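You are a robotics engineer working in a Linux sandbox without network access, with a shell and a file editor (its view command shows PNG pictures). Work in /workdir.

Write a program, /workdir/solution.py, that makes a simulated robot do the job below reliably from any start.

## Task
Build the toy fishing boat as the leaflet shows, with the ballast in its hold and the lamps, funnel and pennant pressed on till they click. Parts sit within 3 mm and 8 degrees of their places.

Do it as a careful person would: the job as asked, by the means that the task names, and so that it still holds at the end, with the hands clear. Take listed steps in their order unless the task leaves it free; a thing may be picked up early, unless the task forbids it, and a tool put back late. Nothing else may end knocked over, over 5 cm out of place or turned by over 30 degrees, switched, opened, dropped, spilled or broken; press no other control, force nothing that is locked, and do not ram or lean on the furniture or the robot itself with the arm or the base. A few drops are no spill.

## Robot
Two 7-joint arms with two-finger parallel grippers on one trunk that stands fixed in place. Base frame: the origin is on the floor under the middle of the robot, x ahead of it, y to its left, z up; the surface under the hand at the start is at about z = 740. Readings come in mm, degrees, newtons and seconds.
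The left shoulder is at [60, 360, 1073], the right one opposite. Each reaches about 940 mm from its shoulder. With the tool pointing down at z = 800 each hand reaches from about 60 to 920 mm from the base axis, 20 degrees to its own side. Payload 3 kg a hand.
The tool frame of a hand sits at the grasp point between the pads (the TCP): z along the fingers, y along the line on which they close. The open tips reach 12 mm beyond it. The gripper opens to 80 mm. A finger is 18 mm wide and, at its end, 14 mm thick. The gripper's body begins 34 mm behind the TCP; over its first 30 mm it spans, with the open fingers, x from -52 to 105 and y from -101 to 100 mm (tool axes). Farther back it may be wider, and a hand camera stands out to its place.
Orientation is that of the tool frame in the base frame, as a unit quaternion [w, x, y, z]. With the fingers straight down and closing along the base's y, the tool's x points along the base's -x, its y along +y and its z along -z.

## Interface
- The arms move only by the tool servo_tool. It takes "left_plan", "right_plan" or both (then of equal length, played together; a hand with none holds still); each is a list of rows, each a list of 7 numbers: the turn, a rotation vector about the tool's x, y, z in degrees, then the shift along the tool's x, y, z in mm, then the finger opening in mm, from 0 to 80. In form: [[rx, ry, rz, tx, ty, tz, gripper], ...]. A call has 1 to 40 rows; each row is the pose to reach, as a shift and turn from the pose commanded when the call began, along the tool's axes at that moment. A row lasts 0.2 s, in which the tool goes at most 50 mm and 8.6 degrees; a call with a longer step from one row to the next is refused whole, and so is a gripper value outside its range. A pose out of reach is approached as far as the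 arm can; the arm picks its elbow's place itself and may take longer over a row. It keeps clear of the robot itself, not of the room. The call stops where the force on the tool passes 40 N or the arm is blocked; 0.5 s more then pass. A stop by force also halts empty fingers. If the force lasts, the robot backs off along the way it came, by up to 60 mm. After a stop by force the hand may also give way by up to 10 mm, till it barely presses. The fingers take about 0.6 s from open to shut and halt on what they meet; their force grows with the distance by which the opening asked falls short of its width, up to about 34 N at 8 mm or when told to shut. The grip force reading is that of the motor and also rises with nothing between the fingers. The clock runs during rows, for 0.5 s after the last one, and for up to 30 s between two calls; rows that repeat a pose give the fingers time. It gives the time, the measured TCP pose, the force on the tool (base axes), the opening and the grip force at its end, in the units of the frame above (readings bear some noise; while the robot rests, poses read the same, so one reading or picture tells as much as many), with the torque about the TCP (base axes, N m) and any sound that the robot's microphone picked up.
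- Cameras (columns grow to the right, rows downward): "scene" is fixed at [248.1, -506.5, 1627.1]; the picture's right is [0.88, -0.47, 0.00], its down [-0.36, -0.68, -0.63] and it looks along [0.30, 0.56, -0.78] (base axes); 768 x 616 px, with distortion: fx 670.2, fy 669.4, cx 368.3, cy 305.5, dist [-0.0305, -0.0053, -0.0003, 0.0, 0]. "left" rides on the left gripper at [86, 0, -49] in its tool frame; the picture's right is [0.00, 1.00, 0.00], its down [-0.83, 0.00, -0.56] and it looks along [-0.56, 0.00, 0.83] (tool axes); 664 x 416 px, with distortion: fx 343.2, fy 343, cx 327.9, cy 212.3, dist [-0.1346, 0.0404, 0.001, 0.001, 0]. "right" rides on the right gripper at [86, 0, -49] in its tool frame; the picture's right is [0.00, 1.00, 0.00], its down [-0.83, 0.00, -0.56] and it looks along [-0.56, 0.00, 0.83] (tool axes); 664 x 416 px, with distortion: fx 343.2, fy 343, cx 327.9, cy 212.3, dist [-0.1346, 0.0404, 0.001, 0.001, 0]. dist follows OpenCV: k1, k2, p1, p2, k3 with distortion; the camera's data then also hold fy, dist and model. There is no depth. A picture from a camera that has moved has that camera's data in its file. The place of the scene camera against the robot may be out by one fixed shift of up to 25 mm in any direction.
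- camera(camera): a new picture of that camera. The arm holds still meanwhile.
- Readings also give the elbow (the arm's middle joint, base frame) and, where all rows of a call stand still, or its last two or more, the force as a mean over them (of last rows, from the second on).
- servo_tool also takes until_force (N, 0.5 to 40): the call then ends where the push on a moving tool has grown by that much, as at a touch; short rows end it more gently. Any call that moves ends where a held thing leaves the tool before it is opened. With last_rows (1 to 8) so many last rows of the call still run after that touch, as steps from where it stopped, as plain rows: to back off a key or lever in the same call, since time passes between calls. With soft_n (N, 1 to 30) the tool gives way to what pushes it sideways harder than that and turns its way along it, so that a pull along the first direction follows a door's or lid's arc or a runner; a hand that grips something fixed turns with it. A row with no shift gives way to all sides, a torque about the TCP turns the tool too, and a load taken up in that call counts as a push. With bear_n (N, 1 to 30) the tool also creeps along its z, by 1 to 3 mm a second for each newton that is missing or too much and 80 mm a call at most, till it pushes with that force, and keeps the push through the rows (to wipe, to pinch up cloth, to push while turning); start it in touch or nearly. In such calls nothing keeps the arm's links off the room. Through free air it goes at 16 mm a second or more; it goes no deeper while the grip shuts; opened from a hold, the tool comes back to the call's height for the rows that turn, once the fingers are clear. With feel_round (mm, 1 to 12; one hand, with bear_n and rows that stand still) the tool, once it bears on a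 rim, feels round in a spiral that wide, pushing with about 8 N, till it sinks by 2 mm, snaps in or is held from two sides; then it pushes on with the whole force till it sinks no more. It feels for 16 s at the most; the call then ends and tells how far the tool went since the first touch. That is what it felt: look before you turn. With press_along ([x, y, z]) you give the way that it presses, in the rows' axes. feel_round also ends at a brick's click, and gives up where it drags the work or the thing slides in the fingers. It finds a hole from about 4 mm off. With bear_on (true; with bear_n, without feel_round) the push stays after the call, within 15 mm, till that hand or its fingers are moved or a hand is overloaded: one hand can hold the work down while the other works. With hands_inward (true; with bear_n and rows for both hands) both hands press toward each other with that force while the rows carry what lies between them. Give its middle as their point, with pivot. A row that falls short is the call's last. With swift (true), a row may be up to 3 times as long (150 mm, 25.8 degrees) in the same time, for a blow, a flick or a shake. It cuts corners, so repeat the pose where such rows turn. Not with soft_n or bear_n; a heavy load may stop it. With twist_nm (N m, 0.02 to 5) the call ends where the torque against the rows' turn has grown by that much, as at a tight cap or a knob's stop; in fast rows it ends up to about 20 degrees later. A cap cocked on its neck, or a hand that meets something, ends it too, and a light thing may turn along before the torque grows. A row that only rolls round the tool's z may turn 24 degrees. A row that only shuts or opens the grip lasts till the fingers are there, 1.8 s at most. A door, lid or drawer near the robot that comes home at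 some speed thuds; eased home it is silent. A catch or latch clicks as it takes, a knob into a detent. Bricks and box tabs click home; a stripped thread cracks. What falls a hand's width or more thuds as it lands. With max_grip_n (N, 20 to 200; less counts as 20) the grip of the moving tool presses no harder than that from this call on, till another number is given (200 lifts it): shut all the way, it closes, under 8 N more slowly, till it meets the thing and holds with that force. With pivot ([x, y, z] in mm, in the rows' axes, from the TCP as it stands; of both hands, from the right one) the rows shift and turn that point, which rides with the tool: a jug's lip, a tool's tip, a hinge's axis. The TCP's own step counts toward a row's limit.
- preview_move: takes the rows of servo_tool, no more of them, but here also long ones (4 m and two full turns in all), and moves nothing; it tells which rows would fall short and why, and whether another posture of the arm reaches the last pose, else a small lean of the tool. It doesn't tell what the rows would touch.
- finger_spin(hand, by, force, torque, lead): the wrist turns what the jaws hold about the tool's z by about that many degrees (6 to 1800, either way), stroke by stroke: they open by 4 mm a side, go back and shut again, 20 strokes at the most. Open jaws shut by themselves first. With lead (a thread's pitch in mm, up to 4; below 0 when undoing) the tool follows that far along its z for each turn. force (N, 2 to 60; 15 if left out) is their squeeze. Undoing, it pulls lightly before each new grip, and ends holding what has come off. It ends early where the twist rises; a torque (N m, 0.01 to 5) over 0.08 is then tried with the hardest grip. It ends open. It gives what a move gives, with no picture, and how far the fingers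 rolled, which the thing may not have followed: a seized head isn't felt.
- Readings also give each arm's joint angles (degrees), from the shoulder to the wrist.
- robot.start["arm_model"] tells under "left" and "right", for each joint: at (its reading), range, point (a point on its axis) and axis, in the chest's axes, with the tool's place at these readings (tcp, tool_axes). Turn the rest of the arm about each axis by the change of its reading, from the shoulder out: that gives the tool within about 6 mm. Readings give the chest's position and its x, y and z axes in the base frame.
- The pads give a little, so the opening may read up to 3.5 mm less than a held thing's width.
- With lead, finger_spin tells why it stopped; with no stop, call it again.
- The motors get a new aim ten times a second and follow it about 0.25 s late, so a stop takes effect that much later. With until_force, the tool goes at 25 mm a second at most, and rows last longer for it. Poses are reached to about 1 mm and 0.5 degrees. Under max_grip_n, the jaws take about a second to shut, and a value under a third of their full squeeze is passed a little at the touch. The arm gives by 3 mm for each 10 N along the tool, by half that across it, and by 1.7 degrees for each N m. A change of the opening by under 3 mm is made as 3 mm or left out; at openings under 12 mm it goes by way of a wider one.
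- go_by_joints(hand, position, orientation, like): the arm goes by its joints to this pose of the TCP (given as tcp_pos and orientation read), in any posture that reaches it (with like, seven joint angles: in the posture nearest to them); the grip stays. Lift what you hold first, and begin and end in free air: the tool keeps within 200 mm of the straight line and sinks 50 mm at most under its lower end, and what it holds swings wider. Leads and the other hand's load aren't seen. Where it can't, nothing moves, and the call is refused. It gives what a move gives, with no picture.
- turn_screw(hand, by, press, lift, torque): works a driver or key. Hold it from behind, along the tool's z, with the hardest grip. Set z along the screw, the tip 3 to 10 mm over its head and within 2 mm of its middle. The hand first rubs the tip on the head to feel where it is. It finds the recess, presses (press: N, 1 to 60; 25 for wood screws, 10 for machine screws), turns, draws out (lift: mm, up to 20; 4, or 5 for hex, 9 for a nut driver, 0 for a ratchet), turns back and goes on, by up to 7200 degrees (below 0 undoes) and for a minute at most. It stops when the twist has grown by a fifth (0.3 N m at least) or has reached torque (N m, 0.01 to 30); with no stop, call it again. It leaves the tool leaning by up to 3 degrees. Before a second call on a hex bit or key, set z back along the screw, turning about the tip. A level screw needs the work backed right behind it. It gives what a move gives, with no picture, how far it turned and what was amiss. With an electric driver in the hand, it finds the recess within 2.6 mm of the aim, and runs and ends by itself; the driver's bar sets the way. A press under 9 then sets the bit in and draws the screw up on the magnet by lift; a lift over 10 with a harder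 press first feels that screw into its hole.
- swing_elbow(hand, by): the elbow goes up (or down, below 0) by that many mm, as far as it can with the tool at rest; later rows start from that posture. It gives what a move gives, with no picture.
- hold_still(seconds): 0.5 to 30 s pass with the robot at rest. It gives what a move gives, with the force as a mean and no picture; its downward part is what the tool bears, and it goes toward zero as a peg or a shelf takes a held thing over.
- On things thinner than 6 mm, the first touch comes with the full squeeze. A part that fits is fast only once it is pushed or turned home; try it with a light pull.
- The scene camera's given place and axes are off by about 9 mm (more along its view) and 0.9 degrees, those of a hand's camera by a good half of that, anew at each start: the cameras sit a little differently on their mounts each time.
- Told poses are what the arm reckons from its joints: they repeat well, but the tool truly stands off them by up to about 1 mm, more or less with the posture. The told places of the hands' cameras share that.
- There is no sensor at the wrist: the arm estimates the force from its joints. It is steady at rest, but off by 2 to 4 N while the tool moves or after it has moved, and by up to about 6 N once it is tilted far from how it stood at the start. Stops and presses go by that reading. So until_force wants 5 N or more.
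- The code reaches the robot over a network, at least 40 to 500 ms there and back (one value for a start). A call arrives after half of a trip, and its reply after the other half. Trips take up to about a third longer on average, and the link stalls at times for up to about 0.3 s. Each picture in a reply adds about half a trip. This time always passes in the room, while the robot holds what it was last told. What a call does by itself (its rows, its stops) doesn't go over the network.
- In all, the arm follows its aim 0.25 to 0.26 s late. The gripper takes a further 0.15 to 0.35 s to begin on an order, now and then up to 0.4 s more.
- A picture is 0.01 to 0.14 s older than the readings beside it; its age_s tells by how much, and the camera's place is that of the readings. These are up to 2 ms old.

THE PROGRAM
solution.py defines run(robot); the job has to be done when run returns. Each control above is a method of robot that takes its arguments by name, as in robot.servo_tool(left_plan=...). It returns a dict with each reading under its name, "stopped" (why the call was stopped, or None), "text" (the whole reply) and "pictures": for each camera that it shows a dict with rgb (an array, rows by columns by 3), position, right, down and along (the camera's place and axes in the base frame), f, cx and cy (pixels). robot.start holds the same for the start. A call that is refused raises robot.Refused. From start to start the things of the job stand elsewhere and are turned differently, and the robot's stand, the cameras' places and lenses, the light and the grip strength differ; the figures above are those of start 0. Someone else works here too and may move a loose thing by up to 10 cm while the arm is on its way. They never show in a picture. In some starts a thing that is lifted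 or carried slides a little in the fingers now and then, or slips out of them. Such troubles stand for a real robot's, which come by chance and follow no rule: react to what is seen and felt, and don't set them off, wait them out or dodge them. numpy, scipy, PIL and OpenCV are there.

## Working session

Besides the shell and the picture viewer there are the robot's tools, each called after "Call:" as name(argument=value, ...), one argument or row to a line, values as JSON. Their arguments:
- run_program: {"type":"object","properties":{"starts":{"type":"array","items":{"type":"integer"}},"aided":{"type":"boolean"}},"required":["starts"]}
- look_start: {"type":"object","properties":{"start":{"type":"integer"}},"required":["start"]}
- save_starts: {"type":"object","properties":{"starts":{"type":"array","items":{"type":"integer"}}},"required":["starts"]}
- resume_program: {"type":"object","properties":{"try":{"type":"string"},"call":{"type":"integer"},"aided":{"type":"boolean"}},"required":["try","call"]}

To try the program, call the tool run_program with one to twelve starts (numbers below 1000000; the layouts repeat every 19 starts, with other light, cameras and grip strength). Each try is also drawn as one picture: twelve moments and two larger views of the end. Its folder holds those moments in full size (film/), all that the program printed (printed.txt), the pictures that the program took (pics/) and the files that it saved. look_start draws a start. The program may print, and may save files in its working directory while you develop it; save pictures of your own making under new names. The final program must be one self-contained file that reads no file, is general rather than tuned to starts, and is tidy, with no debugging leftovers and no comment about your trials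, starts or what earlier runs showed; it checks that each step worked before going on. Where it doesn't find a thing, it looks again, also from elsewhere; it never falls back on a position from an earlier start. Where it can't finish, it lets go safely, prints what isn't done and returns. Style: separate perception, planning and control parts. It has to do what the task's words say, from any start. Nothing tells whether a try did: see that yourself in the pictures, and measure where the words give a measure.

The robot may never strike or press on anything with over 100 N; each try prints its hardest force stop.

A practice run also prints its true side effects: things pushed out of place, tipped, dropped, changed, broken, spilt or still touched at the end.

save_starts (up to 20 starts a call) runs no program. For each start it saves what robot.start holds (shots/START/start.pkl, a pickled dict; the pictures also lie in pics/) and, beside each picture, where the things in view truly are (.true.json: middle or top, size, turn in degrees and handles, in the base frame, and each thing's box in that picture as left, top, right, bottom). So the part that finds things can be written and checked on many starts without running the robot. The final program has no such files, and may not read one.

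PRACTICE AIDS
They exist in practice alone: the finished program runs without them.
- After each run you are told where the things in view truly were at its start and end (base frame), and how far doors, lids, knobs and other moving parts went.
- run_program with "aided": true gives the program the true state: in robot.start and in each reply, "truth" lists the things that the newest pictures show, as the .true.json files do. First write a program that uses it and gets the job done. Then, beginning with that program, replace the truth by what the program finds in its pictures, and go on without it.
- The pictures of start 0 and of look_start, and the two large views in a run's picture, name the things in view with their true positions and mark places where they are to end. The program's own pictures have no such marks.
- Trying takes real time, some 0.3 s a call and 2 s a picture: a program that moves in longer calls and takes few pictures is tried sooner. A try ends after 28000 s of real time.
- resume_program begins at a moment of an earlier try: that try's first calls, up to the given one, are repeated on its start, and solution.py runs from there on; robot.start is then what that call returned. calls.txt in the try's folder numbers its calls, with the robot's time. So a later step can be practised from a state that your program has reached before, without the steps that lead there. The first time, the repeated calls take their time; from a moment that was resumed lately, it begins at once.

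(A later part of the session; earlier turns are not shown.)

```bash
cd /workdir && cat > lg.sh <<'E'
#!/bin/bash
# lg.sh RUN [from] [to] [pattern to drop]
f=$(ls -d /workdir/runs/$1*/log.txt | head -1)
awk -v a=${2:-0} -v b=${3:-99999} '$1>=a && $1<=b' $f | grep -v -E "${4:-look [lr]|settle}" | sed -e 's/the force on the tool changed.*/FORCE/' -e 's/ ([0-9.]*s)$//' -e 's/  */ /g' | cut -c1-${W:-170}
E
chmod +x lg.sh; grep -E "next_move|PRINT|over seat|check_fitted|find_fallen|heard" runs/016_start2/log.txt | uniq | sed -e 's/  */ /g' | cut -c1-175 | head -130
```

```text
 32 69.7 next_move == ballast right cost 5.5 w5.8 [ 543.4 -237.7 764.5] y93 t-12 > [610.2 -16.3 793.8] y90 t-12 final True (0.8s)
 53 132.3 over seat [-0.1 -0.15 27.81]
 64 143.9 over seat [ 0.79 0.35 27.63]
 76 159.8 over seat [ 0.87 0.9 -0.68]
 79 164.1 check_fitted ballast e0.62 c0.00 off seat [ -0.47 1.3 -1.05 -0.28 -1.84 179.58] ERR [ 0.01 -0.57 -0.29] tilt 0/1 yaw -90.0/90 (0.0s)
 79 164.1 next_move == starboard lamp right cost 9.3 w14 [426.4 -13. 756.6] y126 t40 > [ 520. -343.7 759.6] y90 t-30 final False (1.1s)
 91 190.8 next_move == starboard lamp right cost 1.3 w14 [ 520.7 -336. 757.1] y-15 t12 > [567.8 42.8 814.9] y165 t12 final True (0.4s)
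 108 221.0 over seat [0.29 0. 8.41]
 119 232.1 over seat [-0.41 0.44 7.33]
 126 239.3 over seat [ 2.21 -0.22 8.23]
 134 247.4 over seat [0.17 0.91 8.15]
 143 257.9 over seat [-1.08 0.43 0.68]
 144 260.4 servo r 13 16 [565.5, 44.6, 814.3] F [3.4, -0.5, 0.5] w 13.0 q [ 53 36 -13 111 -9 25 -115] el -171 heard: snap stopped in row 10 (right hand): the force on the tool
 147 263.6 check_fitted starboard lamp e0.95 c0.90 off seat [ -0. -0.83 -0.45 0.29 0.43 -179.81] ERR [-0.59 -0.62 0.27] tilt 0/0 yaw 91.0/90 (0.0s)
 147 263.6 next_move == port lamp left cost 10.7 w20 [462.7 151.4 755.4] y-35 t15 > [450. 399.6 755.7] y4 t15 final False (2.3s)
 161 298.1 next_move == port lamp left cost 6.3 w14 [449.9 403.1 756.4] y-86 t-29 > [458.4 399.5 758. ] y-0 t49 final False (1.6s)
 173 325.7 next_move == port lamp left cost 1.8 w14 [450. 399.3 757.1] y0 t12 > [652.3 43.7 814.8] y-30 t12 final True (0.9s)
 188 350.0 over seat [-0.5 0.22 7.2 ]
 191 354.4 over seat [-0.44 -0.24 1.37]
 192 357.1 servo l 13 16 [653.2, 44.6, 815.0] F [-1.5, 0.1, 1.2] w 13.0 q [ 5 48 27 92 -25 53 13] el 297 heard: snap stopped in row 10 (left hand): the force on the tool chang
 195 360.3 check_fitted port lamp e0.72 c0.65 off seat [ 0.07 -0.11 0.03 -0.3 0.55 60.03] ERR [1.23 1.42 0.91] tilt 0/1 yaw -41.0/-30 (0.0s)
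 195 360.3 next_move == hatch cover right cost 0.1 w12 [461.7 57.2 765.5] y-153 t-0 > [611.4 -15.6 815.4] y45 t-0 final True (0.4s)
 217 403.9 over seat [0.05 0.36 0.24]
 220 407.1 check_fitted hatch cover e0.74 c0.83 off seat [-0.16 -0.13 0.28 -1.57 1.76 0.39] ERR [ 0.68 -0.99 0.84] tilt 0/2 yaw -90.0/-90 (0.0s)
 220 407.1 next_move == net drum left cost 1.3 w25 [719.9 221. 761. ] y-153 t0 > [610.2 150.8 821.2] y0 t0 final True (0.3s)
 240 450.8 over seat [ 0.42 -0.06 0.09]
 243 454.2 check_fitted net drum e0.67 c0.79 off seat [ 0.12 0.6 0.03 -0.19 -1.81 0.12] ERR [0.78 0.97 0.86] tilt 9/2 yaw 90.0/-90 (0.0s)
 243 454.2 next_move == lifebuoy left cost 0.0 w36 [798.6 338.2 753.7] y1 t0 > [611.2 200.6 811.3] y-105 t-0 final True (0.2s)
 267 488.9 over seat [0.21 0.25 0.19]
 270 492.4 check_fitted lifebuoy e0.86 c0.91 off seat [ 0.56 0. -0.02 0.15 0.96 -0.19] ERR [0.02 1.06 1.16] tilt 0/1 yaw -179.0/-90 (0.0s)
 270 492.4 next_move == deck house right cost 1.8 w52 [379.3 236.8 760.6] y50 t-0 > [610.9 80.7 819.1] y90 t-0 final True (0.4s)
 283 523.3 PRINT deck house: it has slipped out of the fingers
 292 544.6 find_fallen deck house True [440.52 183.96 740.07] up [-0. -0. 1.] ERR [0.52 0.96 0.07] tilt 0/0 yaw -97.0/-97 (4.4s)
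 292 544.6 next_move == deck house right cost 2.1 w52 [442. 195.9 761.1] y83 t-0 > [610.9 80.7 819.1] y90 t-0 final True (0.4s)
 312 591.5 over seat [ 0.17 0.63 -1.06]
 315 594.8 check_fitted deck house e0.99 c0.95 off seat [-0.71 -0.14 -1.3 -0.06 0.13 0.06] ERR [ 0.39 -0.21 -0.22] tilt 0/0 yaw -90.0/-90 (0.0s)
 315 594.8 next_move == funnel left cost 9.9 w24 [789.3 28.8 760.9] y10 t-0 > [453.4 359.7 761.6] y-80 t0 final False (1.3s)
 331 634.8 next_move == funnel left cost 5.6 w24 [450.6 359.5 756.3] y-80 t46 > [452.8 400.7 768.4] y-150 t-32 final False (0.9s)
 343 659.4 next_move == funnel left cost 1.7 w24 [450.2 398.8 764. ] y-165 t-12 > [610.6 91.1 846.1] y-150 t-12 final True (0.6s)
 349 682.4 next_move == funnel left cost 1.6 w24 [455.3 400.4 764.5] y-168 t-12 > [610.6 91.1 846.1] y-150 t-12 final True (0.6s)
 365 708.0 over seat [-0.26 -0.33 1.86]
 366 710.4 servo l 13 16 [610.0, 91.5, 846.8] F [-1.8, -2.3, 1.6] w 23.2 q [ 46 34 -24 108 29 50 -145] el 209 heard: snap stopped in row 9 (left hand): the force on the tool c
 369 713.6 check_fitted funnel e0.95 c0.31 off seat [ 0.04 0.01 0.57 -1. 0.63 103.17] ERR [-0.31 1.11 1.34] tilt 0/1 yaw 64.0/13 (0.0s)
 369 713.6 next_move == wheelhouse left cost 1.4 w42 [614.6 332.6 758.2] y-64 t0 > [610.3 45. 839.8] y-90 t-0 final True (0.2s)
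 387 742.0 over seat [ 0.59 0.43 32.41]
 390 747.3 over seat [ 0.16 0.05 32.51]
 401 760.6 over seat [ 0.95 0.27 31.88]
 409 770.8 over seat [ 0.09 0.75 32.26]
 417 781.0 over seat [-2.05 -0.26 32.25]
 426 796.6 over seat [ 0.32 -1.87 -1.79]
 429 799.6 check_fitted wheelhouse e0.81 c0.97 off seat [ 2.04 0.26 -2.64 -0.03 -0.14 90.45] ERR [-0.23 -0.41 -0.56] tilt 0/0 yaw -90.0/0 (0.0s)
 429 799.6 next_move == roof left cost 0.0 w50 [694.9 421.1 753.7] y-89 t0 > [610.6 45.7 862.6] y-90 t-0 final True (0.2s)
 442 823.8 over seat [0.34 0. 6.16]
 445 828.7 over seat [-0.19 -0.08 6.1 ]
 454 839.9 over seat [ 1.09 -0.39 6.07]
 459 846.9 over seat [-0.43 0.18 6.1 ]
 470 860.1 over seat [-1.16 -0.37 6.22]
 481 872.9 over seat [ 0.12 -0.8 6.39]
 491 885.1 over seat [1.04 0.39 6.21]
 501 897.0 over seat [-0.48 0.59 5.81]
 509 907.6 over seat [-1.26 0.81 5.86]
 518 919.1 over seat [-1.5 -0.68 5.82]
 526 930.5 over seat [-0.43 -2.44 -2.17]
 529 934.1 check_fitted roof e0.86 c0.96 off seat [ 1.07 -0.61 -2.46 0.27 0.73 90.14] ERR [ 0.09 -0.29 0.03] tilt 0/1 yaw -90.0/0 (0.0s)
 529 934.1 next_move == roof lamp right cost 6.5 w14 [ 678.9 -251.2 756.3] y-135 t46 > [ 590. -306.8 758. ] y90 t-32 final False (1.1s)
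 544 975.1 next_move == roof lamp right cost 1.1 w14 [ 590.2 -298.2 755.5] y-180 t-0 > [610.7 46. 873.5] y-165 t-0 final True (0.5s)
 568 1009.6 over seat [0.91 0.27 8.09]
 571 1013.2 over seat [0.52 0.93 8.2 ]
 579 1022.0 over seat [1.32 0.33 8.01]
 587 1030.7 over seat [0.33 0.95 7.81]
 594 1038.2 over seat [-1.76 -0.09 7.15]
 604 1048.6 over seat [-0.5 -0.72 8.37]
 615 1060.0 over seat [1.08 0.99 7.86]
 623 1068.4 over seat [-0.31 1.72 8.1 ]
 631 1078.0 over seat [-1.79 0.14 0.49]
 633 1083.3 servo r 13 22 [609.8, 44.8, 872.8] F [0.7, -3.8, 3.4] w 13.0 q [ 44 37 -9 95 8 49 -163] el -190 heard: snap stopped in row 11 (right hand): the force on the tool c
 636 1087.1 check_fitted roof lamp e0.83 c0.90 off seat [-0.01 -1. -0.68 -0.33 0.31 14.73] ERR [-0.93 -1.67 -0.88] tilt 0/0 yaw -70.0/-75 (0.0s)
 636 1087.1 next_move == mast right cost 0.0 w12 [ 724.7 -177.2 840.7] y24 t0 > [611.3 -74.6 869.2] y-45 t-0 final True (0.5s)
 654 1119.4 over seat [ 0.05 0.07 -5.21]
 657 1122.4 check_fitted mast e0.74 c0.83 off seat [-0.81 -0.08 -5.41 0.61 -0.39 15.29] ERR [-0.42 0.01 1.55] tilt 0/1 yaw -172.0/-74 (0.0s)
 657 1122.4 next_move == lookout tub right cost 0.0 w24 [ 761.9 -268.5 753.5] y-31 t-0 > [610. -72.6 880.3] y-44 t-1 final True (0.5s)
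 657 1122.4 PRINT lookout tub: there is no free way
 657 1122.4 PRINT Not done: the whole boat (there is no free way)
 657 1122.4 PRINT calls 657 pictures 122 clock 1122.4 real 776
```

```bash
cd /workdir && wc -l src/*.py && cat src/5_control.py src/6_job.py
```

```text
  226 src/1_geometry.py
  245 src/2_kit.py
  491 src/3_perception.py
  430 src/4_planning.py
   97 src/5_control.py
  246 src/6_job.py
 1735 total
# ======================================================================================
# Control
# ======================================================================================

TOUCH = 7.0     # the force at which a guarded move ends


class Setback(Exception):
    """A step has not worked; its part is to be looked for and tried again."""


def line(start, goal, step):
    """Tool poses along the straight way to a goal."""
    shift, swing = goal[:3, 3] - start[:3, 3], turn_of(goal @ inv(start))
    rows = int(np.ceil(max(norm(shift) / step, norm(swing) / min(7, step), 1)))
    return [pose(start[:3, 3] + share * shift, turn(share * swing) @ start[:3, :3])
            for share in np.arange(1, rows + 1) / rows]


class Arm:
    """One arm, with its gripper and its camera."""
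    ROWS = 24

    def __init__(self, robot, side):
        self.robot, self.side, self.camera = robot, side, Camera()
        self.bias = np.zeros(3)     # the tool's place as pictures tell it, less its reading
        self.opening = 80.0
        self.held = None            # the move whose part is in the fingers
        self.clicked = False
        self.note(robot.start)

    def note(self, reply):
        w, x, y, z = reply[f'{self.side}_orientation']
        self.reading = np.array(reply[f'{self.side}_tcp_pos'], float)
        self.tool = pose(self.reading + self.bias, Rotation.from_quat([x, y, z, w]).as_matrix())
        self.joints = np.array(reply[f'{self.side}_joint angles'], float)
        self.width, self.stopped = reply[f'{self.side}_width'], reply.get('stopped')
        self.clicked |= any(word in row for row in reply.get('text', '').splitlines() if row.startswith('heard')
                            for word in ('snap', 'click'))

    def look(self):
        view = View(self.robot.camera(camera=self.side)['pictures'][self.side], self.camera, self.width + 0.6)
        self.tool, self.bias = view.tool, view.tool[:3, 3] - self.reading
        return view

    def play(self, path, **options):
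        """Takes the tool through the poses; tells whether it got to the last without a stop."""
        poses = [self.tool] + path + path[-1:]
        for first in range(0, len(poses) - 1, self.ROWS):
            steps = inv(poses[first]) @ np.array(poses[first + 1:first + 1 + self.ROWS])
            rows = np.c_[turn_of(steps), steps[:, :3, 3], np.full(len(steps), self.opening)]
            try:
                self.note(self.robot.servo_tool(**{f'{self.side}_plan': rows.tolist()}, **options))
            except self.robot.Refused as refusal:
                raise Setback(f'a move was refused: {refusal}') from None
            if self.held and (self.width < self.held.grip.width - 4.5 or 'left the tool' in (self.stopped or '')):
                raise Setback('it has slipped out of the fingers')
            if self.stopped:
                return False
        return True

    def follow(self, path):
        """Goes along a path that is meant to be free."""
        if not self.play(path):
            raise Setback(f'the {self.side} arm was stopped: {self.stopped}')
        if norm(self.tool[:3, 3] - path[-1][:3, 3]) > 12:
            raise Setback(f'the {self.side} arm fell short')

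    def move(self, goal, step=25.0):
        self.follow(line(self.tool, goal, step))

    def adjust(self, goal, within=0.45):
        """Goes to a near pose, and corrects what the arm is left off it."""
        for _ in range(4):
            if norm(self.tool[:3, 3] - goal[:3, 3]) < within and norm(turn_of(goal @ inv(self.tool))) < 0.7:
                break
            self.move(goal, 12)

    def feel(self, path, force=TOUCH):
        """Goes along a path till the tool meets something; tells whether it did."""
        return not self.play(path, until_force=force)

    def set_opening(self, opening):
        self.opening = float(np.clip(opening, 0, 80))
        self.play([self.tool])

    def reset_posture(self, joints):
        """Takes up a posture that leaves the tool where it is."""
        x, y, z, w = Rotation.from_matrix(self.tool[:3, :3]).as_quat()
        try:
            self.note(self.robot.go_by_joints(hand=self.side, position=self.reading.tolist(),
                                              orientation=[w, x, y, z], like=joints.tolist()))
        except self.robot.Refused:
            return False
        return True


# ======================================================================================
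# The job
# ======================================================================================

class Builder:
    """Looks the table over, then fits one part after another."""
    TRIES = 9

    def __init__(self, robot):
        chest = pose(robot.start['chest position'], np.array(robot.start['chest axes']).T)
        self.arms = {side: Arm(robot, side) for side in SIDES}
        self.parts, self.scene, self.last_seen = kit(), Scene(), {}
        self.planner = Planner({side: Kinematics(robot.start['arm_model'][side], chest) for side in SIDES}, self.scene)

    def build(self):
        """Does the job; gives the parts that are not on the boat."""
        self.survey()
        for part in self.parts:
            if not self.install(part):
                break
        for arm in self.arms.values():
            self.park(arm)
        return [part for part in self.parts if part not in self.scene.fitted]

    # Getting about

    def travel(self, arm, goal, load=None):
        path = self.planner.route(arm.side, arm.tool, arm.joints, goal, max(arm.opening, arm.width), load)
        if path is None:
            raise Setback('there is no free way')
        arm.follow(path)

    def park(self, arm):
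        parking = self.planner.parking(arm.side)
        if norm(arm.tool[:3, 3] - parking[:3, 3]) > 20:
            self.travel(arm, parking)
        if self.planner.twisted(arm.joints):
            arm.reset_posture(self.planner.kinematics[arm.side].solve(parking[None])[0][0])

    def ready(self, side):
        """The arm of this side, in a natural posture and with the other out of its way."""
        for arm in self.arms.values():
            if arm.side != side or self.planner.twisted(arm.joints):
                self.park(arm)
        return self.arms[side]

    # Looking

    def look_from(self, side, tools):
        """Views from those of the tool poses that can be reached."""
        arm, views = self.ready(side), []
        arm.opening = 80.0
        for tool in tools:
            try:
                self.travel(arm, tool)
            except Setback:
                continue
            views.append(arm.look())
        return views

    def overview(self):
        return [view for side in SIDES for view in self.look_from(side, self.planner.overlooks(side))]

    def survey(self):
        views = self.overview()
        if not self.scene.find_hull(views):
            raise Setback('the hull is not to be seen')
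        for side in reversed(SIDES):
            views += self.look_from(side, self.planner.hull_views(side))
        self.scene.calibrate(views)
        self.scene.take_stock(self.parts, views)

    def locate(self, part):
        """Looks for a loose part around the place where it last was, and then all over the table."""
        near = self.scene.loose.pop(part, self.last_seen.get(part))
        if near is not None:
            near = near[:3, 3]
            side = 'left' if near[1] > self.scene.hull[1, 3] / 2 else 'right'
            views = self.look_from(side, self.planner.views_around(side, near))
            if self.scene.find_fallen(part, views, around(near, 170)):
                return
        if not self.scene.find_fallen(part, self.overview(), Scene.AREA):
            raise Setback('it is not to be seen')

    # Handling

    def install(self, part):
        """Gets a part onto the boat, by as many moves as that takes; tells whether it is there."""
        setbacks, doubtful = 0, part not in self.scene.loose
        for _ in range(2 * self.TRIES):
            try:
                if doubtful:
                    self.locate(part)
                doubtful = False
                self.advance(part)
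            except Setback as setback:
                print(f'{part.name}: {setback}')
                setbacks, doubtful = setbacks + 1, True
            if part in self.scene.fitted or setbacks == self.TRIES:
                break
        return part in self.scene.fitted

    def advance(self, part):
        """Makes the part's next move; the hand is empty afterwards, whatever happens."""
        move = self.planner.next_move(part)
        if move is None:
            raise Setback('there is no way to take it')
        arm = self.ready(move.side)
        try:
            move = self.take(arm, move)
            if move:
                (self.fit if move.final else self.put_down)(arm, move)
        except Setback:
            if arm.held:
                self.get_rid(arm, arm.held)
            raise

    def get_rid(self, arm, move):
        """Empties the hand after a setback: a part that is still in it goes back on the table."""
        self.last_seen[move.part] = arm.tool @ move.hold
        if arm.width > move.grip.width - 4.5:
            way_out = self.planner.way_out(move, arm.tool)
            try:
                arm.move(raised(arm.tool, 15), 4)
                return self.put_down(arm, way_out or replace(move, goal=move.start))
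            except Setback:
                self.last_seen[move.part] = arm.tool @ move.hold
        arm.held = None
        arm.set_opening(move.span + GAPS[2])
        arm.play(line(arm.tool, raised(arm.tool, 40), 8))

    def sight(self, arm, move):
        """Looks at the part on the way down to it; gives the move as it now has to be, or None if it needs a new plan."""
        part, scene, views = move.part, self.scene, []
        planned = scene.loose[part]
        for height in LOOK_HEIGHTS:
            if views:
                arm.move(backed(move.pick, height))
            else:
                self.travel(arm, backed(move.pick, height))
            before = scene.loose[part]
            views.append(arm.look())
            scene.refresh(views[-1], part)
            if not scene.recognise(part, views):
                raise Setback('it is not where it was')
            move = replace(move, start=move.start @ inv(before) @ scene.loose[part])
            if differs(part, planned, scene.loose[part]):
                return None
        return move

    def take(self, arm, move):
        """Picks the part up; gives the move with the hold that it has, or None if it needs a new plan."""
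        part = move.part
        arm.opening = self.planner.opening(move, move.pick, move.span)
        move = self.sight(arm, move)
        if move is None:
            return None
        arm.adjust(backed(move.pick, LOOK_HEIGHTS[1]), 1.0)
        arm.feel(line(arm.tool, backed(move.pick, 6), 4) + line(backed(move.pick, 6), move.pick, 1.5))
        if norm(arm.tool[:3, 3] - move.pick[:3, 3]) > 3:
            self.retreat(arm)
            raise Setback('the fingers met something on the way down')
        arm.set_opening(0)
        if not move.grip.width - 3.5 < arm.width < move.span + 2:
            arm.set_opening(move.span + GAPS[1])
            self.retreat(arm)
            raise Setback('the fingers did not shut on it')
        arm.held = move = replace(move, hold=centred(inv(arm.tool) @ move.start, move.grip))
        del self.scene.loose[part]
        arm.move(raised(arm.tool, 34 if part.name == 'mast' else 20), 6)
        return move

    def retreat(self, arm, distance=55):
        arm.follow(line(arm.tool, backed(arm.tool, 15), 5) + line(backed(arm.tool, 15), backed(arm.tool, distance), 20))

    def let_go(self, arm, move):
        arm.held, self.last_seen[move.part] = None, arm.tool @ move.hold
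        arm.set_opening(self.planner.opening(move, arm.tool, arm.width + 0.6))
        self.retreat(arm)

    def check_hold(self, arm, move):
        """Looks at the held part; gives the move with its hold as seen, and the view."""
        view = arm.look()
        held = find_in_hand(move.part, move.hold, view)
        if held.merit > 0.4:
            arm.held = move = replace(move, hold=held.pose)
        view.fingers += moved_solids(view.tool @ move.hold, move.part.shape.solids)
        return move, view

    def put_down(self, arm, move):
        part = move.part
        self.travel(arm, raised(move.put, 20), move.load)
        near = raised(move.put, 6)
        arm.feel(line(arm.tool, near, 4) + line(near, raised(move.put, -3), 1), 5)
        placed = arm.tool @ move.hold
        self.let_go(arm, move)
        self.scene.loose[part] = part.settled(placed)

    def align(self, arm, move, height, views):
        """Looks at the held part and at its seat, and brings the part to this height over it."""
        move, view = self.check_hold(arm, move)
        views[1:] = [view]
        spin = inv(self.scene.seat(move.part)) @ move.goal
        if not self.scene.track_hull(views, move.part.on_mast):
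            raise Setback('the boat is not where it was')
        move = replace(move, goal=self.scene.seat(move.part) @ spin)
        arm.adjust(raised(move.put, height), 0.45 if height < move.part.lead + 10 else 3)
        return move

    def fit(self, arm, move):
        """Brings the held part to its seat, presses it home and lets go."""
        part, views = move.part, []
        self.travel(arm, raised(move.put, part.lead + 22), move.load)
        move = self.align(arm, move, part.lead + 4, views)
        for offset in PECKS:
            move = self.align(arm, move, part.lead + 4, views)
            target = pose(offset) @ move.put
            arm.adjust(raised(target, part.lead + 4))
            arm.clicked = False
            arm.feel(line(raised(target, part.lead + 4), raised(target, -5), 1.5))
            if self.height_over_seat(arm, move) < 2.5 + 1.5 * part.snaps:
                break
            arm.move(raised(arm.tool, part.lead + 4 - self.height_over_seat(arm, move)), 4)
        else:
            raise Setback('it does not go onto its seat')
        for force in (16, 22, 28) if part.snaps else ():
            if not arm.clicked:
                arm.feel(line(arm.tool, raised(arm.tool, -12), 1), force)
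        if part.snaps and not arm.clicked:
            raise Setback('it does not click')
        placed = arm.tool @ move.hold
        self.let_go(arm, move)
        seen = self.scene.check_fitted(part, placed, [arm.look()])
        self.scene.fitted[part] = inv(self.scene.hull) @ (seen.pose if part.name == 'mast' else move.goal)

    @staticmethod
    def height_over_seat(arm, move):
        return (arm.tool @ move.hold)[2, 3] - move.goal[2, 3]


def run(robot):
    try:
        missing = [part.name for part in Builder(robot).build()]
    except Setback as setback:
        missing = [f'the whole boat ({setback})']
    print('Not done: ' + ', '.join(missing) if missing else 'The boat is built.')
```

```bash
cd /workdir && cat src/1_geometry.py src/2_kit.py
```

```text
"""Builds the toy fishing boat from its leaflet with two arms and their hand cameras.

The file has five parts: geometry, the kit's shapes, perception, planning and control.
Lengths are in mm, angles in degrees, forces in N; a pose is a 4 x 4 matrix.
"""
from dataclasses import dataclass, field, replace
from functools import cached_property
from heapq import heappop, heappush
from itertools import count, islice, product

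import cv2
import numpy as np
from numpy.linalg import inv, norm
from scipy.spatial import cKDTree
from scipy.spatial.transform import Rotation

# ======================================================================================
# Geometry
# ======================================================================================

UP = np.array([0.0, 0.0, 1.0])
DOWN = np.diag([-1.0, 1.0, -1.0])


def rot(axis, angle):
    """The rotation by an angle about 'x', 'y' or 'z'."""
    i, j = {'x': (1, 2), 'y': (2, 0), 'z': (0, 1)}[axis]
    c, s = np.cos(np.radians(angle)), np.sin(np.radians(angle))
    matrix = np.eye(3)
    matrix[i, i], matrix[i, j], matrix[j, i], matrix[j, j] = c, -s, s, c
    return matrix


def turn(vector):
    return Rotation.from_rotvec(vector, degrees=True).as_matrix()


def turn_of(matrix):
    return Rotation.from_matrix(matrix[..., :3, :3]).as_rotvec(degrees=True)


def pose(place=(0, 0, 0), axes=None):
    matrix = np.eye(4)
    matrix[:3, 3] = place
    if axes is not None:
        matrix[:3, :3] = axes
    return matrix


def twist(vector):
    """The pose made of a shift and a rotation vector."""
    return pose(vector[:3], turn(vector[3:]))


def twist_of(matrix):
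    return np.r_[matrix[:3, 3], turn_of(matrix)]


def raised(frame, height):
    return pose(height * UP) @ frame


def apply(frame, points):
    return np.asarray(points, float) @ frame[:3, :3].T + frame[:3, 3]


def unit(vectors):
    return vectors / np.maximum(norm(vectors, axis=-1, keepdims=True), 1e-9)


def heading(vector):
    return np.degrees(np.arctan2(vector[1], vector[0]))


def angle_between(a, b):
    return np.degrees(np.arccos(np.clip(unit(a) @ unit(b), -1, 1)))


def wrap(angle):
    return (angle + 180) % 360 - 180


def aim(yaw, tilt=0.0, roll=0.0):
    """Tool axes: fingers down, turned by yaw, the camera's side lifted by tilt."""
    return rot('z', yaw) @ rot('y', tilt) @ rot('x', roll) @ DOWN


def circle(radius, z, middle=(0, 0), corners=24, phase=0.0):
    a = (np.arange(corners) + phase) * 2 * np.pi / corners
    return np.c_[middle[0] + radius * np.cos(a), middle[1] + radius * np.sin(a), np.full(corners, z)]


def rectangle(length, width, z, middle=(0, 0)):
    return np.array([[middle[0] + i * length / 2, middle[1] + j * width / 2, z]
                     for i, j in ((1, -1), (1, 1), (-1, 1), (-1, -1))])


def box(length, width, bottom, top, middle=(0, 0)):
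    return [rectangle(length, width, z, middle) for z in (bottom, top)]


def lathe(profile, middle=(0, 0), corners=24, phase=0.0):
    return [circle(radius, z, middle, corners, phase) for radius, z in profile]


def hidden(solids, eye, points, skin=0.1):
    """Which points lie behind one of the convex solids (rows of planes), seen from the eye."""
    result = np.zeros(len(points), bool)
    for planes in solids:
        start = planes[:, :3] @ eye - planes[:, 3] + skin
        end = points @ planes[:, :3].T - planes[:, 3] + skin
        near = np.flatnonzero(~((start > 0) & (end > 0)).any(1) & ~result)
        end = end[near]
        cut = start / np.where(start == end, 1e-9, start - end)
        enters = np.where((start > 0) & (end <= 0), cut, 0).max(1, initial=0)
        leaves = np.where((start <= 0) & (end > 0), cut, 1).min(1, initial=1)
        result[near] = enters < leaves
    return result


def moved_solids(frame, solids):
    result = []
    for planes in solids:
        normals = planes[:, :3] @ frame[:3, :3].T
        result.append(np.c_[normals, planes[:, 3] + normals @ frame[:3, 3]])
    return result


class Shape:
    """A thing in its own frame: convex solids, edge samples and coloured surface samples."""

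    def __init__(self, spacing=2.0):
        self.spacing = spacing
        self.solids, self.corners = [], np.zeros((0, 3))
        self.edges = np.zeros((0, 14))   # point, tangent, both normals, is sharp, is wood's rim
        self.skin = np.zeros((0, 7))     # point, normal, colour

    def _edge(self, a, b, normal_a, normal_b, sharp, wooden=False):
        length = norm(b - a)
        pieces = max(1, round(length / self.spacing))
        points = a + (b - a) * ((np.arange(pieces) + 0.5) / pieces)[:, None]
        rest = np.r_[(b - a) / max(length, 1e-9), normal_a, normal_b, sharp, wooden]
        return np.c_[points, np.tile(rest, (pieces, 1))]

    def _cover(self, faces):
        """Spreads samples evenly over faces, each given as (corners, normal, colour)."""
        fans = [(np.array([c[0], c[i], c[i + 1]]), np.r_[normal, COLOURS.index(colour)])
                for c, normal, colour in faces for i in range(1, len(c) - 1)]
        triangles, data = np.array([f[0] for f in fans]), np.array([f[1] for f in fans])
        sides = triangles[:, 1:] - triangles[:, :1]
        area = np.cumsum(norm(np.cross(sides[:, 0], sides[:, 1]), axis=1) / 2)
        k = np.arange(int(area[-1] / self.spacing ** 2)) + 0.5
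        which = np.searchsorted(area, k * self.spacing ** 2)
        share = (k[:, None] * [0.7548776662, 0.5698402910]) % 1
        share = np.where(share.sum(1, keepdims=True) > 1, 1 - share, share)
        points = triangles[which, 0] + (sides[which] * share[:, :, None]).sum(1)
        self.skin = np.r_[self.skin, np.c_[points, data[which]]]

    def add(self, rings, colours, frame=None, edges=True, convex=True, buried=()):
        """Adds the solid through a stack of rings, with one colour or one for each band."""
        rings = apply(np.eye(4) if frame is None else frame, rings)
        bands, sides = len(rings) - 1, rings.shape[1]
        colours = [colours] * bands if isinstance(colours, str) else colours
        ahead = np.roll(rings, -1, 1)
        normals = unit(np.cross(ahead[1:] - rings[:-1], rings[1:] - ahead[:-1]))
        up = unit(np.cross(rings[0], ahead[0]).sum(0))
        faces = [([rings[k, i], ahead[k, i], ahead[k + 1, i], rings[k + 1, i]], normals[k, i], colours[k])
                 for k in range(bands) for i in range(sides)]
        if convex:
            faces += [(rings[0], -up, colours[0]), (rings[-1], up, colours[-1])]
            planes = np.array([np.r_[normal, normal @ corners[0]] for corners, normal, _ in faces])
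            self.solids.append(planes[np.unique(planes.round(3), axis=0, return_index=True)[1]])
        self._cover(faces)
        self.corners = np.r_[self.corners, rings.reshape(-1, 3)]
        found = [self.edges]
        for k, i in product(range(bands + 1), range(sides)) if edges else ():
            below = normals[k - 1, i] if k or not convex else -up
            above = normals[k % bands, i] if k < bands or not convex else up
            painted = 0 < k < bands and colours[k - 1] != colours[k]
            if k not in buried:
                found.append(self._edge(rings[k, i], ahead[k, i], below, above, painted or below @ above < 0.5))
            if k < bands:
                left, right = normals[k, i - 1], normals[k, i]
                found.append(self._edge(rings[k, i], rings[k + 1, i], left, right, left @ right < 0.5))
        self.edges = np.vstack(found)
        return self

    def outline(self, ring, normal, wooden=False):
        normal = np.array(normal, float)
        self.edges = np.vstack([self.edges] + [self._edge(a, b, normal, normal, True, wooden)
                                               for a, b in zip(ring, np.roll(ring, -1, 0))])
        return self

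    def hole(self, ring, normal=UP):
        """Cuts a convex opening into a flat face."""
        offsets = self.skin[:, None, :3] - ring
        sides = np.cross(np.roll(ring, -1, 0) - ring, offsets) @ normal
        inside = ((sides > 0).all(1) | (sides < 0).all(1)) & (abs(offsets[:, 0] @ normal) < 0.2)
        self.skin = self.skin[~inside]
        return self.outline(ring, normal)

    def visible_edges(self, eye):
        """The edge samples that show from the eye, and which of them bound the thing's image."""
        sight = unit(eye - self.edges[:, :3])
        a, b = (sight * self.edges[:, 6:9]).sum(1), (sight * self.edges[:, 9:12]).sum(1)
        index = np.flatnonzero(np.where(self.edges[:, 12] > 0, np.maximum(a, b) > 0.1, a * b < 0))
        index = index[~hidden(self.solids, eye, self.edges[index, :3])]
        return self.edges[index], (a * b < 0)[index]

    def visible_skin(self, eye, most=400):
        """Surface samples that face the eye, and how squarely they do."""
        skin = self.skin[::1 + len(self.skin) // (3 * most)]
        facing = (unit(eye - skin[:, :3]) * skin[:, 3:6]).sum(1)
        index = np.flatnonzero(facing > 0.15)
        index = index[~hidden(self.solids, eye, skin[index, :3])]
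        return skin[index], facing[index]

    @cached_property
    def middle(self):
        return (self.corners.min(0) + self.corners.max(0)) / 2

    @cached_property
    def cloud(self):
        return np.r_[self.skin[:, :3], self.corners, self.edges[self.edges[:, 12] > 0, :3]]


# ======================================================================================
# The kit, as the leaflet shows it
# ======================================================================================

TABLE_Z = 740.0
DECK_HEIGHT, BLOCK_FLOOR = 57.0, 8.0

# The ranges of hue, saturation and brightness that each colour shows, measured against the table's grey.
PALETTE = {
    'table': ((-180, 180), (-1, 0.05), (-0.9, 0.3)),
    'white': ((-180, 180), (-1, 0.2), (0.28, 9)),
    'black': ((-180, 180), (-1, 0.25), (-9, -0.5)),
    'steel': ((90, 155), (0.03, 0.14), (-1.5, 0.4)),
    'paper': ((-100, -20), (0.04, 0.24), (-0.9, 0.5)),
    'red': ((-24, 10), (0.3, 9), (-9, 9)),
    'orange': ((-52, -15), (0.3, 9), (-9, 9)),
    'yellow': ((-88, -66), (0.3, 9), (-9, 9)),
    'brass': ((-92, -56), (0.25, 9), (-9, 9)),
    'wood': ((-72, -42), (0.25, 1.0), (-0.7, 9)),
    'brown': ((-72, -36), (0.3, 9), (-9, -0.1)),
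    'green': ((-162, -120), (0.25, 9), (-9, 9)),
    'teal': ((-190, -158), (0.15, 9), (-9, 9)),
    'blue': ((95, 150), (0.2, 9), (-9, 9)),
}
COLOURS = tuple(PALETTE)

# The hull's frame lies in the deck: x to the bow, y to port.
DECK_RIM = ((176.5, 0), (158.4, 14.6), (135.2, 27.8), (105.2, 39.8), (70.2, 48.8), (30.2, 53.9), (-19.8, 54.9),
            (-75.5, 53.6), (-129.4, 49.0), (-163.8, 42.6), (-174.9, 36.2))
HOLD_X, MAST_X, POST_X, PIN_X, FORK_X, BOLLARD_X, PEG_Y = 67.0, 124.0, 6.0, -42.0, -100.0, -150.0, 42.0
HOLD_DEPTH, MAST_DEPTH, MAST_SHOULDER, MAST_LENGTH = 28.0, 22.0, 96.0, 122.0


def hull_shape():
    rim = np.array(DECK_RIM + tuple((x, -y) for x, y in DECK_RIM[:0:-1]))
    rings = [np.c_[rim, np.full(len(rim), z)] for z in (-45, -22, -2, 0)]
    hull = Shape(3.0).add(rings, ('black', 'blue', 'wood'), edges=False)
    body = hull.solids.pop()
    around_hold = ((1, 0, 0, HOLD_X - 26), (-1, 0, 0, -HOLD_X - 26), (0, 1, 0, -20), (0, -1, 0, -20))
    hull.solids += [np.r_[body, [plane]] for plane in around_hold]
    hull.outline(rings[-1], UP, wooden=True).hole(rectangle(52, 40, 0, (HOLD_X, 0)))
    hull.spacing = 1.5
    hull.hole(circle(6.5, 0, (MAST_X, 0)))
    hull.add(box(10, 10, 0, 56.5, (POST_X, 0)) + [rectangle(7, 7, 58.5, (POST_X, 0))], 'wood')
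    for x, y, radius, bottom, top in ((POST_X, 0, 2.5, 58.5, 68), (PIN_X, 0, 3, 0, 42), (POST_X, PEG_Y, 2.5, 0, 8.5),
                                      (POST_X, -PEG_Y, 2.5, 0, 8.5), (BOLLARD_X, 0, 7.5, 0, 14.5)):
        hull.add(lathe(((radius, bottom), (radius, top - 1), (radius - 1, top)), (x, y), 16), 'wood')
    for y, dx in product((-26, 26), (-6.5, 6.5)):
        hull.add(box(5, 5, 0, 25.3, (FORK_X + dx, y)), 'white', edges=False)
    return hull


def stand_shape():
    stand = Shape(5.0).add(box(372, 150, -DECK_HEIGHT, -45), 'brown')
    for (x, y), side in product(((-147, 54), (116, 46)), (-1, 1)):
        stand.add(lathe(((6.5, -45), (6.5, -8)), (x, side * y), 8), 'wood')
    return stand


def leaflet_shape():
    """The folded card, from the middle of its front foot, x away from the reader."""
    gable = np.array([(0, 0), (193, 0), (98, 265), (95, 265)], float)
    return Shape(9.0).add([np.c_[gable[:, 0], np.full(4, y), gable[:, 1]] for y in (210, -210)], 'paper')


def page_shape():
    """What the leaflet is told by: its lower front, with bare table before it and at its sides."""
    page, leaning = Shape(6.0), pose(axes=rot('y', -70.3))
    page.add(box(120, 420, -1, 0, (60, 0)), 'paper', leaning).add(box(30, 420, -1, 0, (-15, 0)), 'table', edges=False)
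    for side in (-1, 1):
        page.add(box(120, 40, -1, 0, (60, 230 * side)), 'table', leaning, edges=False)
    page.solids, page.edges = [], page.edges[(page.edges[:, 2] < 110) & (page.edges[:, 12] > 0)]
    return page


def block_shape():
    return Shape().add(box(60, 60, 0, 28), 'wood').hole(circle(7, 28))


def ballast_shape():
    return Shape().add(box(50, 38, 0, 7.8), 'steel').add(box(24, 5.8, 7.8, 20), 'steel')


def hatch_shape():
    hatch = Shape().add(box(50, 38, 0, 7), 'green').add(box(58, 48, 7, 11), 'green')
    return hatch.add(lathe(((6, 11), (6, 22), (5, 23))), 'wood')


def lamp_shape(colour):
    profile = ((6.3, 0), (7, 1), (7, 3.7), (7, 15.2), (5.5, 18.3), (2.7, 19.8))
    return Shape(1.0).add(lathe(profile), ('brass',) * 2 + (colour,) * 3).hole(circle(3, 0), -UP)


def lifebuoy_shape():
    buoy = Shape(1.5)
    a = np.radians(np.arange(17) * 22.5 - 90)
    buoy.add(lathe(np.c_[13 + 5 * np.cos(a), 5 + 5 * np.sin(a)]), 'orange', convex=False, buried=(16,))
    buoy.skin[heading(buoy.skin.T) % 90 > 54, 6] = COLOURS.index('white')
    for yaw in range(0, 360, 30):
        piece = Shape().add(lathe(((4.5, -3), (4.5, 3)), corners=8), 'orange',
                            pose(axes=rot('z', yaw)) @ pose((13, 0, 5), rot('x', 90)), edges=False)
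        buoy.solids += piece.solids
    return buoy


def drum_shape():
    axle = pose((0, 0, 15), rot('x', 90))
    drum = Shape(1.5).add(lathe(((12.5, -18), (12.5, 18))), 'teal', axle)
    for a, b in ((-22, -18), (18, 22)):
        drum.add(lathe(((16.2, a), (16.2, b)), corners=8, phase=0.5), 'wood', axle)
    for a, b in ((-32, -22), (22, 32)):
        drum.add(lathe(((3, a), (3, b)), corners=16), 'brass', axle)
    return drum


def house_shape():
    house = Shape().add(box(90, 52, 0, 24), 'white')
    for z, normal in ((24, UP), (0, -UP)):
        house.hole(rectangle(11.3, 11.3, z, (23, 0)), normal).hole(circle(3.75, z, (-25, 0)), normal)
    for x, side in product((-28.5, -9.5, 9.5, 28.5), (-1, 1)):
        wall = pose((x, 26 * side, 13.5), rot('x', -90 * side))
        house.hole(apply(wall, circle(5, 0)), wall[:3, 2])
    return house


def slab_shape(side, height, colour):
    slab = Shape().add(box(side, side, 0, height), colour)
    return slab.hole(rectangle(11.4, 11.4, height)).hole(rectangle(11.4, 11.4, 0), -UP)


def wheelhouse_shape():
    wheelhouse = slab_shape(42, 26, 'yellow')
    for yaw, along in product(range(0, 360, 90), (-12.5, 0, 12.5)):
        wall = pose(axes=rot('z', yaw)) @ pose((21, along, 17.2), rot('y', 90))
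        wheelhouse.hole(apply(wall, rectangle(9.5, 9.5, 0)), wall[:3, 2])
    return wheelhouse


def funnel_shape():
    profile = ((12, 0), (12, 20.3), (12, 28.4), (12, 37), (11, 38))
    return Shape(1.5).add(lathe(profile), ('black', 'white', 'black', 'black')).hole(circle(3.5, 0), -UP)


def mast_shape():
    mast = Shape(1.5).add(lathe(((5, 0), (6, 1), (6, MAST_SHOULDER))), 'brown')
    return mast.add(lathe(((3, MAST_SHOULDER), (3, MAST_LENGTH - 1), (2.2, MAST_LENGTH))), 'brown')


def tub_shape():
    tub = Shape(1.2).add(lathe(((12, 0), (12, 14))), 'white')
    return tub.hole(circle(3.45, 14)).hole(circle(3.45, 0), -UP)


def pennant_shape():
    pennant = Shape(1.0).add(lathe(((6.8, 0), (7.5, 1), (7.5, 12), (3.6, 15))), 'brass')
    pennant.add(lathe(((3.5, 15), (3.5, 34), (2.7, 35)), corners=16), 'brass').hole(circle(3.3, 0), -UP)
    flag = ((3.5, 16.3), (33.8, 24.8), (3.5, 32.8))
    return pennant.add([[(x, y, z) for x, z in flag] for y in (0.6, -0.6)], 'red')


@dataclass(eq=False)
class Grip:
    """Where the pads may take a part, in its frame."""
    point: tuple
    width: float
    across: tuple = None        # the line on which the fingers close, or
    around: tuple = (0, 0, 1)   # the axis of a round place, which they may close on from any side
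    floor: float = 0.0          # how low the fingertips may go on the upright part


@dataclass(eq=False)
class Part:
    name: str
    shape: Shape
    colour: str                 # the colour to look for it by
    seat: tuple                 # its place on the hull, or on the mast
    lead: float                 # how far above the seat it begins to engage
    turns: int                  # how many turns about its z look alike; 0 if it is round
    grips: tuple
    sides: tuple = ()           # its directions that may point up when it doesn't stand upright
    snaps: bool = False
    on_mast: bool = False
    rests: list = field(init=False)

    def __post_init__(self):
        self.rests = [np.eye(4)] + [self.lying(np.array(up, float)) for up in self.sides]

    def lying(self, up):
        """Its pose on a surface at z = 0, with this direction up."""
        axis = np.cross(up, UP) if abs(unit(up)[2]) < 0.999 else np.array([1.0, 0, 0])
        axes = turn(unit(axis) * angle_between(up, UP))
        return pose(-(self.shape.corners @ axes[2]).min() * UP, axes)

    def settled(self, placed):
        """How it comes to rest on the table when it is let go in this pose."""
        up = placed[2, :3]
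        ups = [rest[2, :3] for rest in self.rests]
        if self.turns == 0:
            ups = [rot('z', heading(up) - heading(other)) @ other for other in ups]
        nearest = placed[:3, :3] @ max(ups, key=lambda other: other @ up)
        axes = turn(unit(np.cross(nearest, UP)) * angle_between(nearest, UP)) @ placed[:3, :3]
        return on_table(self, axes, apply(placed, self.shape.middle)[:2])


def on_table(part, axes, spot):
    """The part's pose with these axes when it touches the table, its middle over the spot."""
    return pose(np.r_[spot - (axes @ part.shape.middle)[:2], TABLE_Z - (part.shape.corners @ axes[2]).min()], axes)


def kit():
    """The loose parts, in the leaflet's order."""
    x, y, z = (1, 0, 0), (0, 1, 0), (0, 0, 1)
    lamp_grips = (Grip((0, 0, 13.5), 14, floor=2), Grip((0, 0, 10), 20, z))

    def lamp(name, colour, seat):
        return Part(name, lamp_shape(colour), colour, seat, 9, 0, lamp_grips, (x,), snaps=True)

    return [
        Part('ballast', ballast_shape(), 'steel', (HOLD_X, 0, -HOLD_DEPTH), HOLD_DEPTH, 2,
             (Grip((0, 0, 17), 5.8, y, floor=8.5), Grip((0, 0, 4), 38, y), Grip((0, 0, 4), 50, x))),
        lamp('starboard lamp', 'green', (POST_X, -PEG_Y, 0)),
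        lamp('port lamp', 'red', (POST_X, PEG_Y, 0)),
        Part('hatch cover', hatch_shape(), 'green', (HOLD_X, 0, -7), 7, 2,
             (Grip((0, 0, 19), 12, floor=11), Grip((0, 0, 9), 48, y), Grip((0, 0, 9), 58, x))),
        Part('net drum', drum_shape(), 'teal', (FORK_X, 0, 2), 11.5, 2,
             (Grip((0, 0, 15), 25, around=y), Grip((0, 0, 15), 64, y), Grip((0, 0, 25), 44, y, floor=18.5))),
        Part('lifebuoy', lifebuoy_shape(), 'orange', (BOLLARD_X, 0, 0), 14.5, 4, (Grip((0, 0, 5), 36),)),
        Part('deck house', house_shape(), 'white', (POST_X - 23, 0, 0), 68, 1,
             tuple(Grip((along, 0, 21), 52, y) for along in (-6, -12, -18, 6, -30, 18, 30))),
        Part('funnel', funnel_shape(), 'white', (PIN_X, 0, 24), 18, 0,
             (Grip((0, 0, 24), 24), Grip((0, 0, 19), 38, z)), (x,), snaps=True),
        Part('wheelhouse', wheelhouse_shape(), 'yellow', (POST_X, 0, 24), 44, 4,
             (Grip((0, 0, 18), 42, x), Grip((0, 0, 18), 42, y))),
        Part('roof', slab_shape(50, 9, 'red'), 'red', (POST_X, 0, 50), 18, 4,
             (Grip((0, 0, 5), 50, x), Grip((0, 0, 5), 50, y))),
        lamp('roof lamp', 'white', (POST_X, 0, 59)),
        Part('mast', mast_shape(), 'brown', (MAST_X, 0, -MAST_DEPTH), MAST_DEPTH, 0, (Grip((0, 0, 93), 12),)),
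        Part('lookout tub', tub_shape(), 'white', (0, 0, MAST_SHOULDER), MAST_LENGTH - MAST_SHOULDER, 0,
             (Grip((0, 0, 9), 24),), on_mast=True),
        Part('pennant', pennant_shape(), 'brass', (0, 0, MAST_SHOULDER + 14), MAST_LENGTH - MAST_SHOULDER - 14, 1,
             (Grip((0, 0, 6), 15), Grip((0, 0, 12), 15)),
             ((-0.14, 0.978, -0.156), (-0.14, -0.978, -0.156)), snaps=True, on_mast=True),
    ]
```

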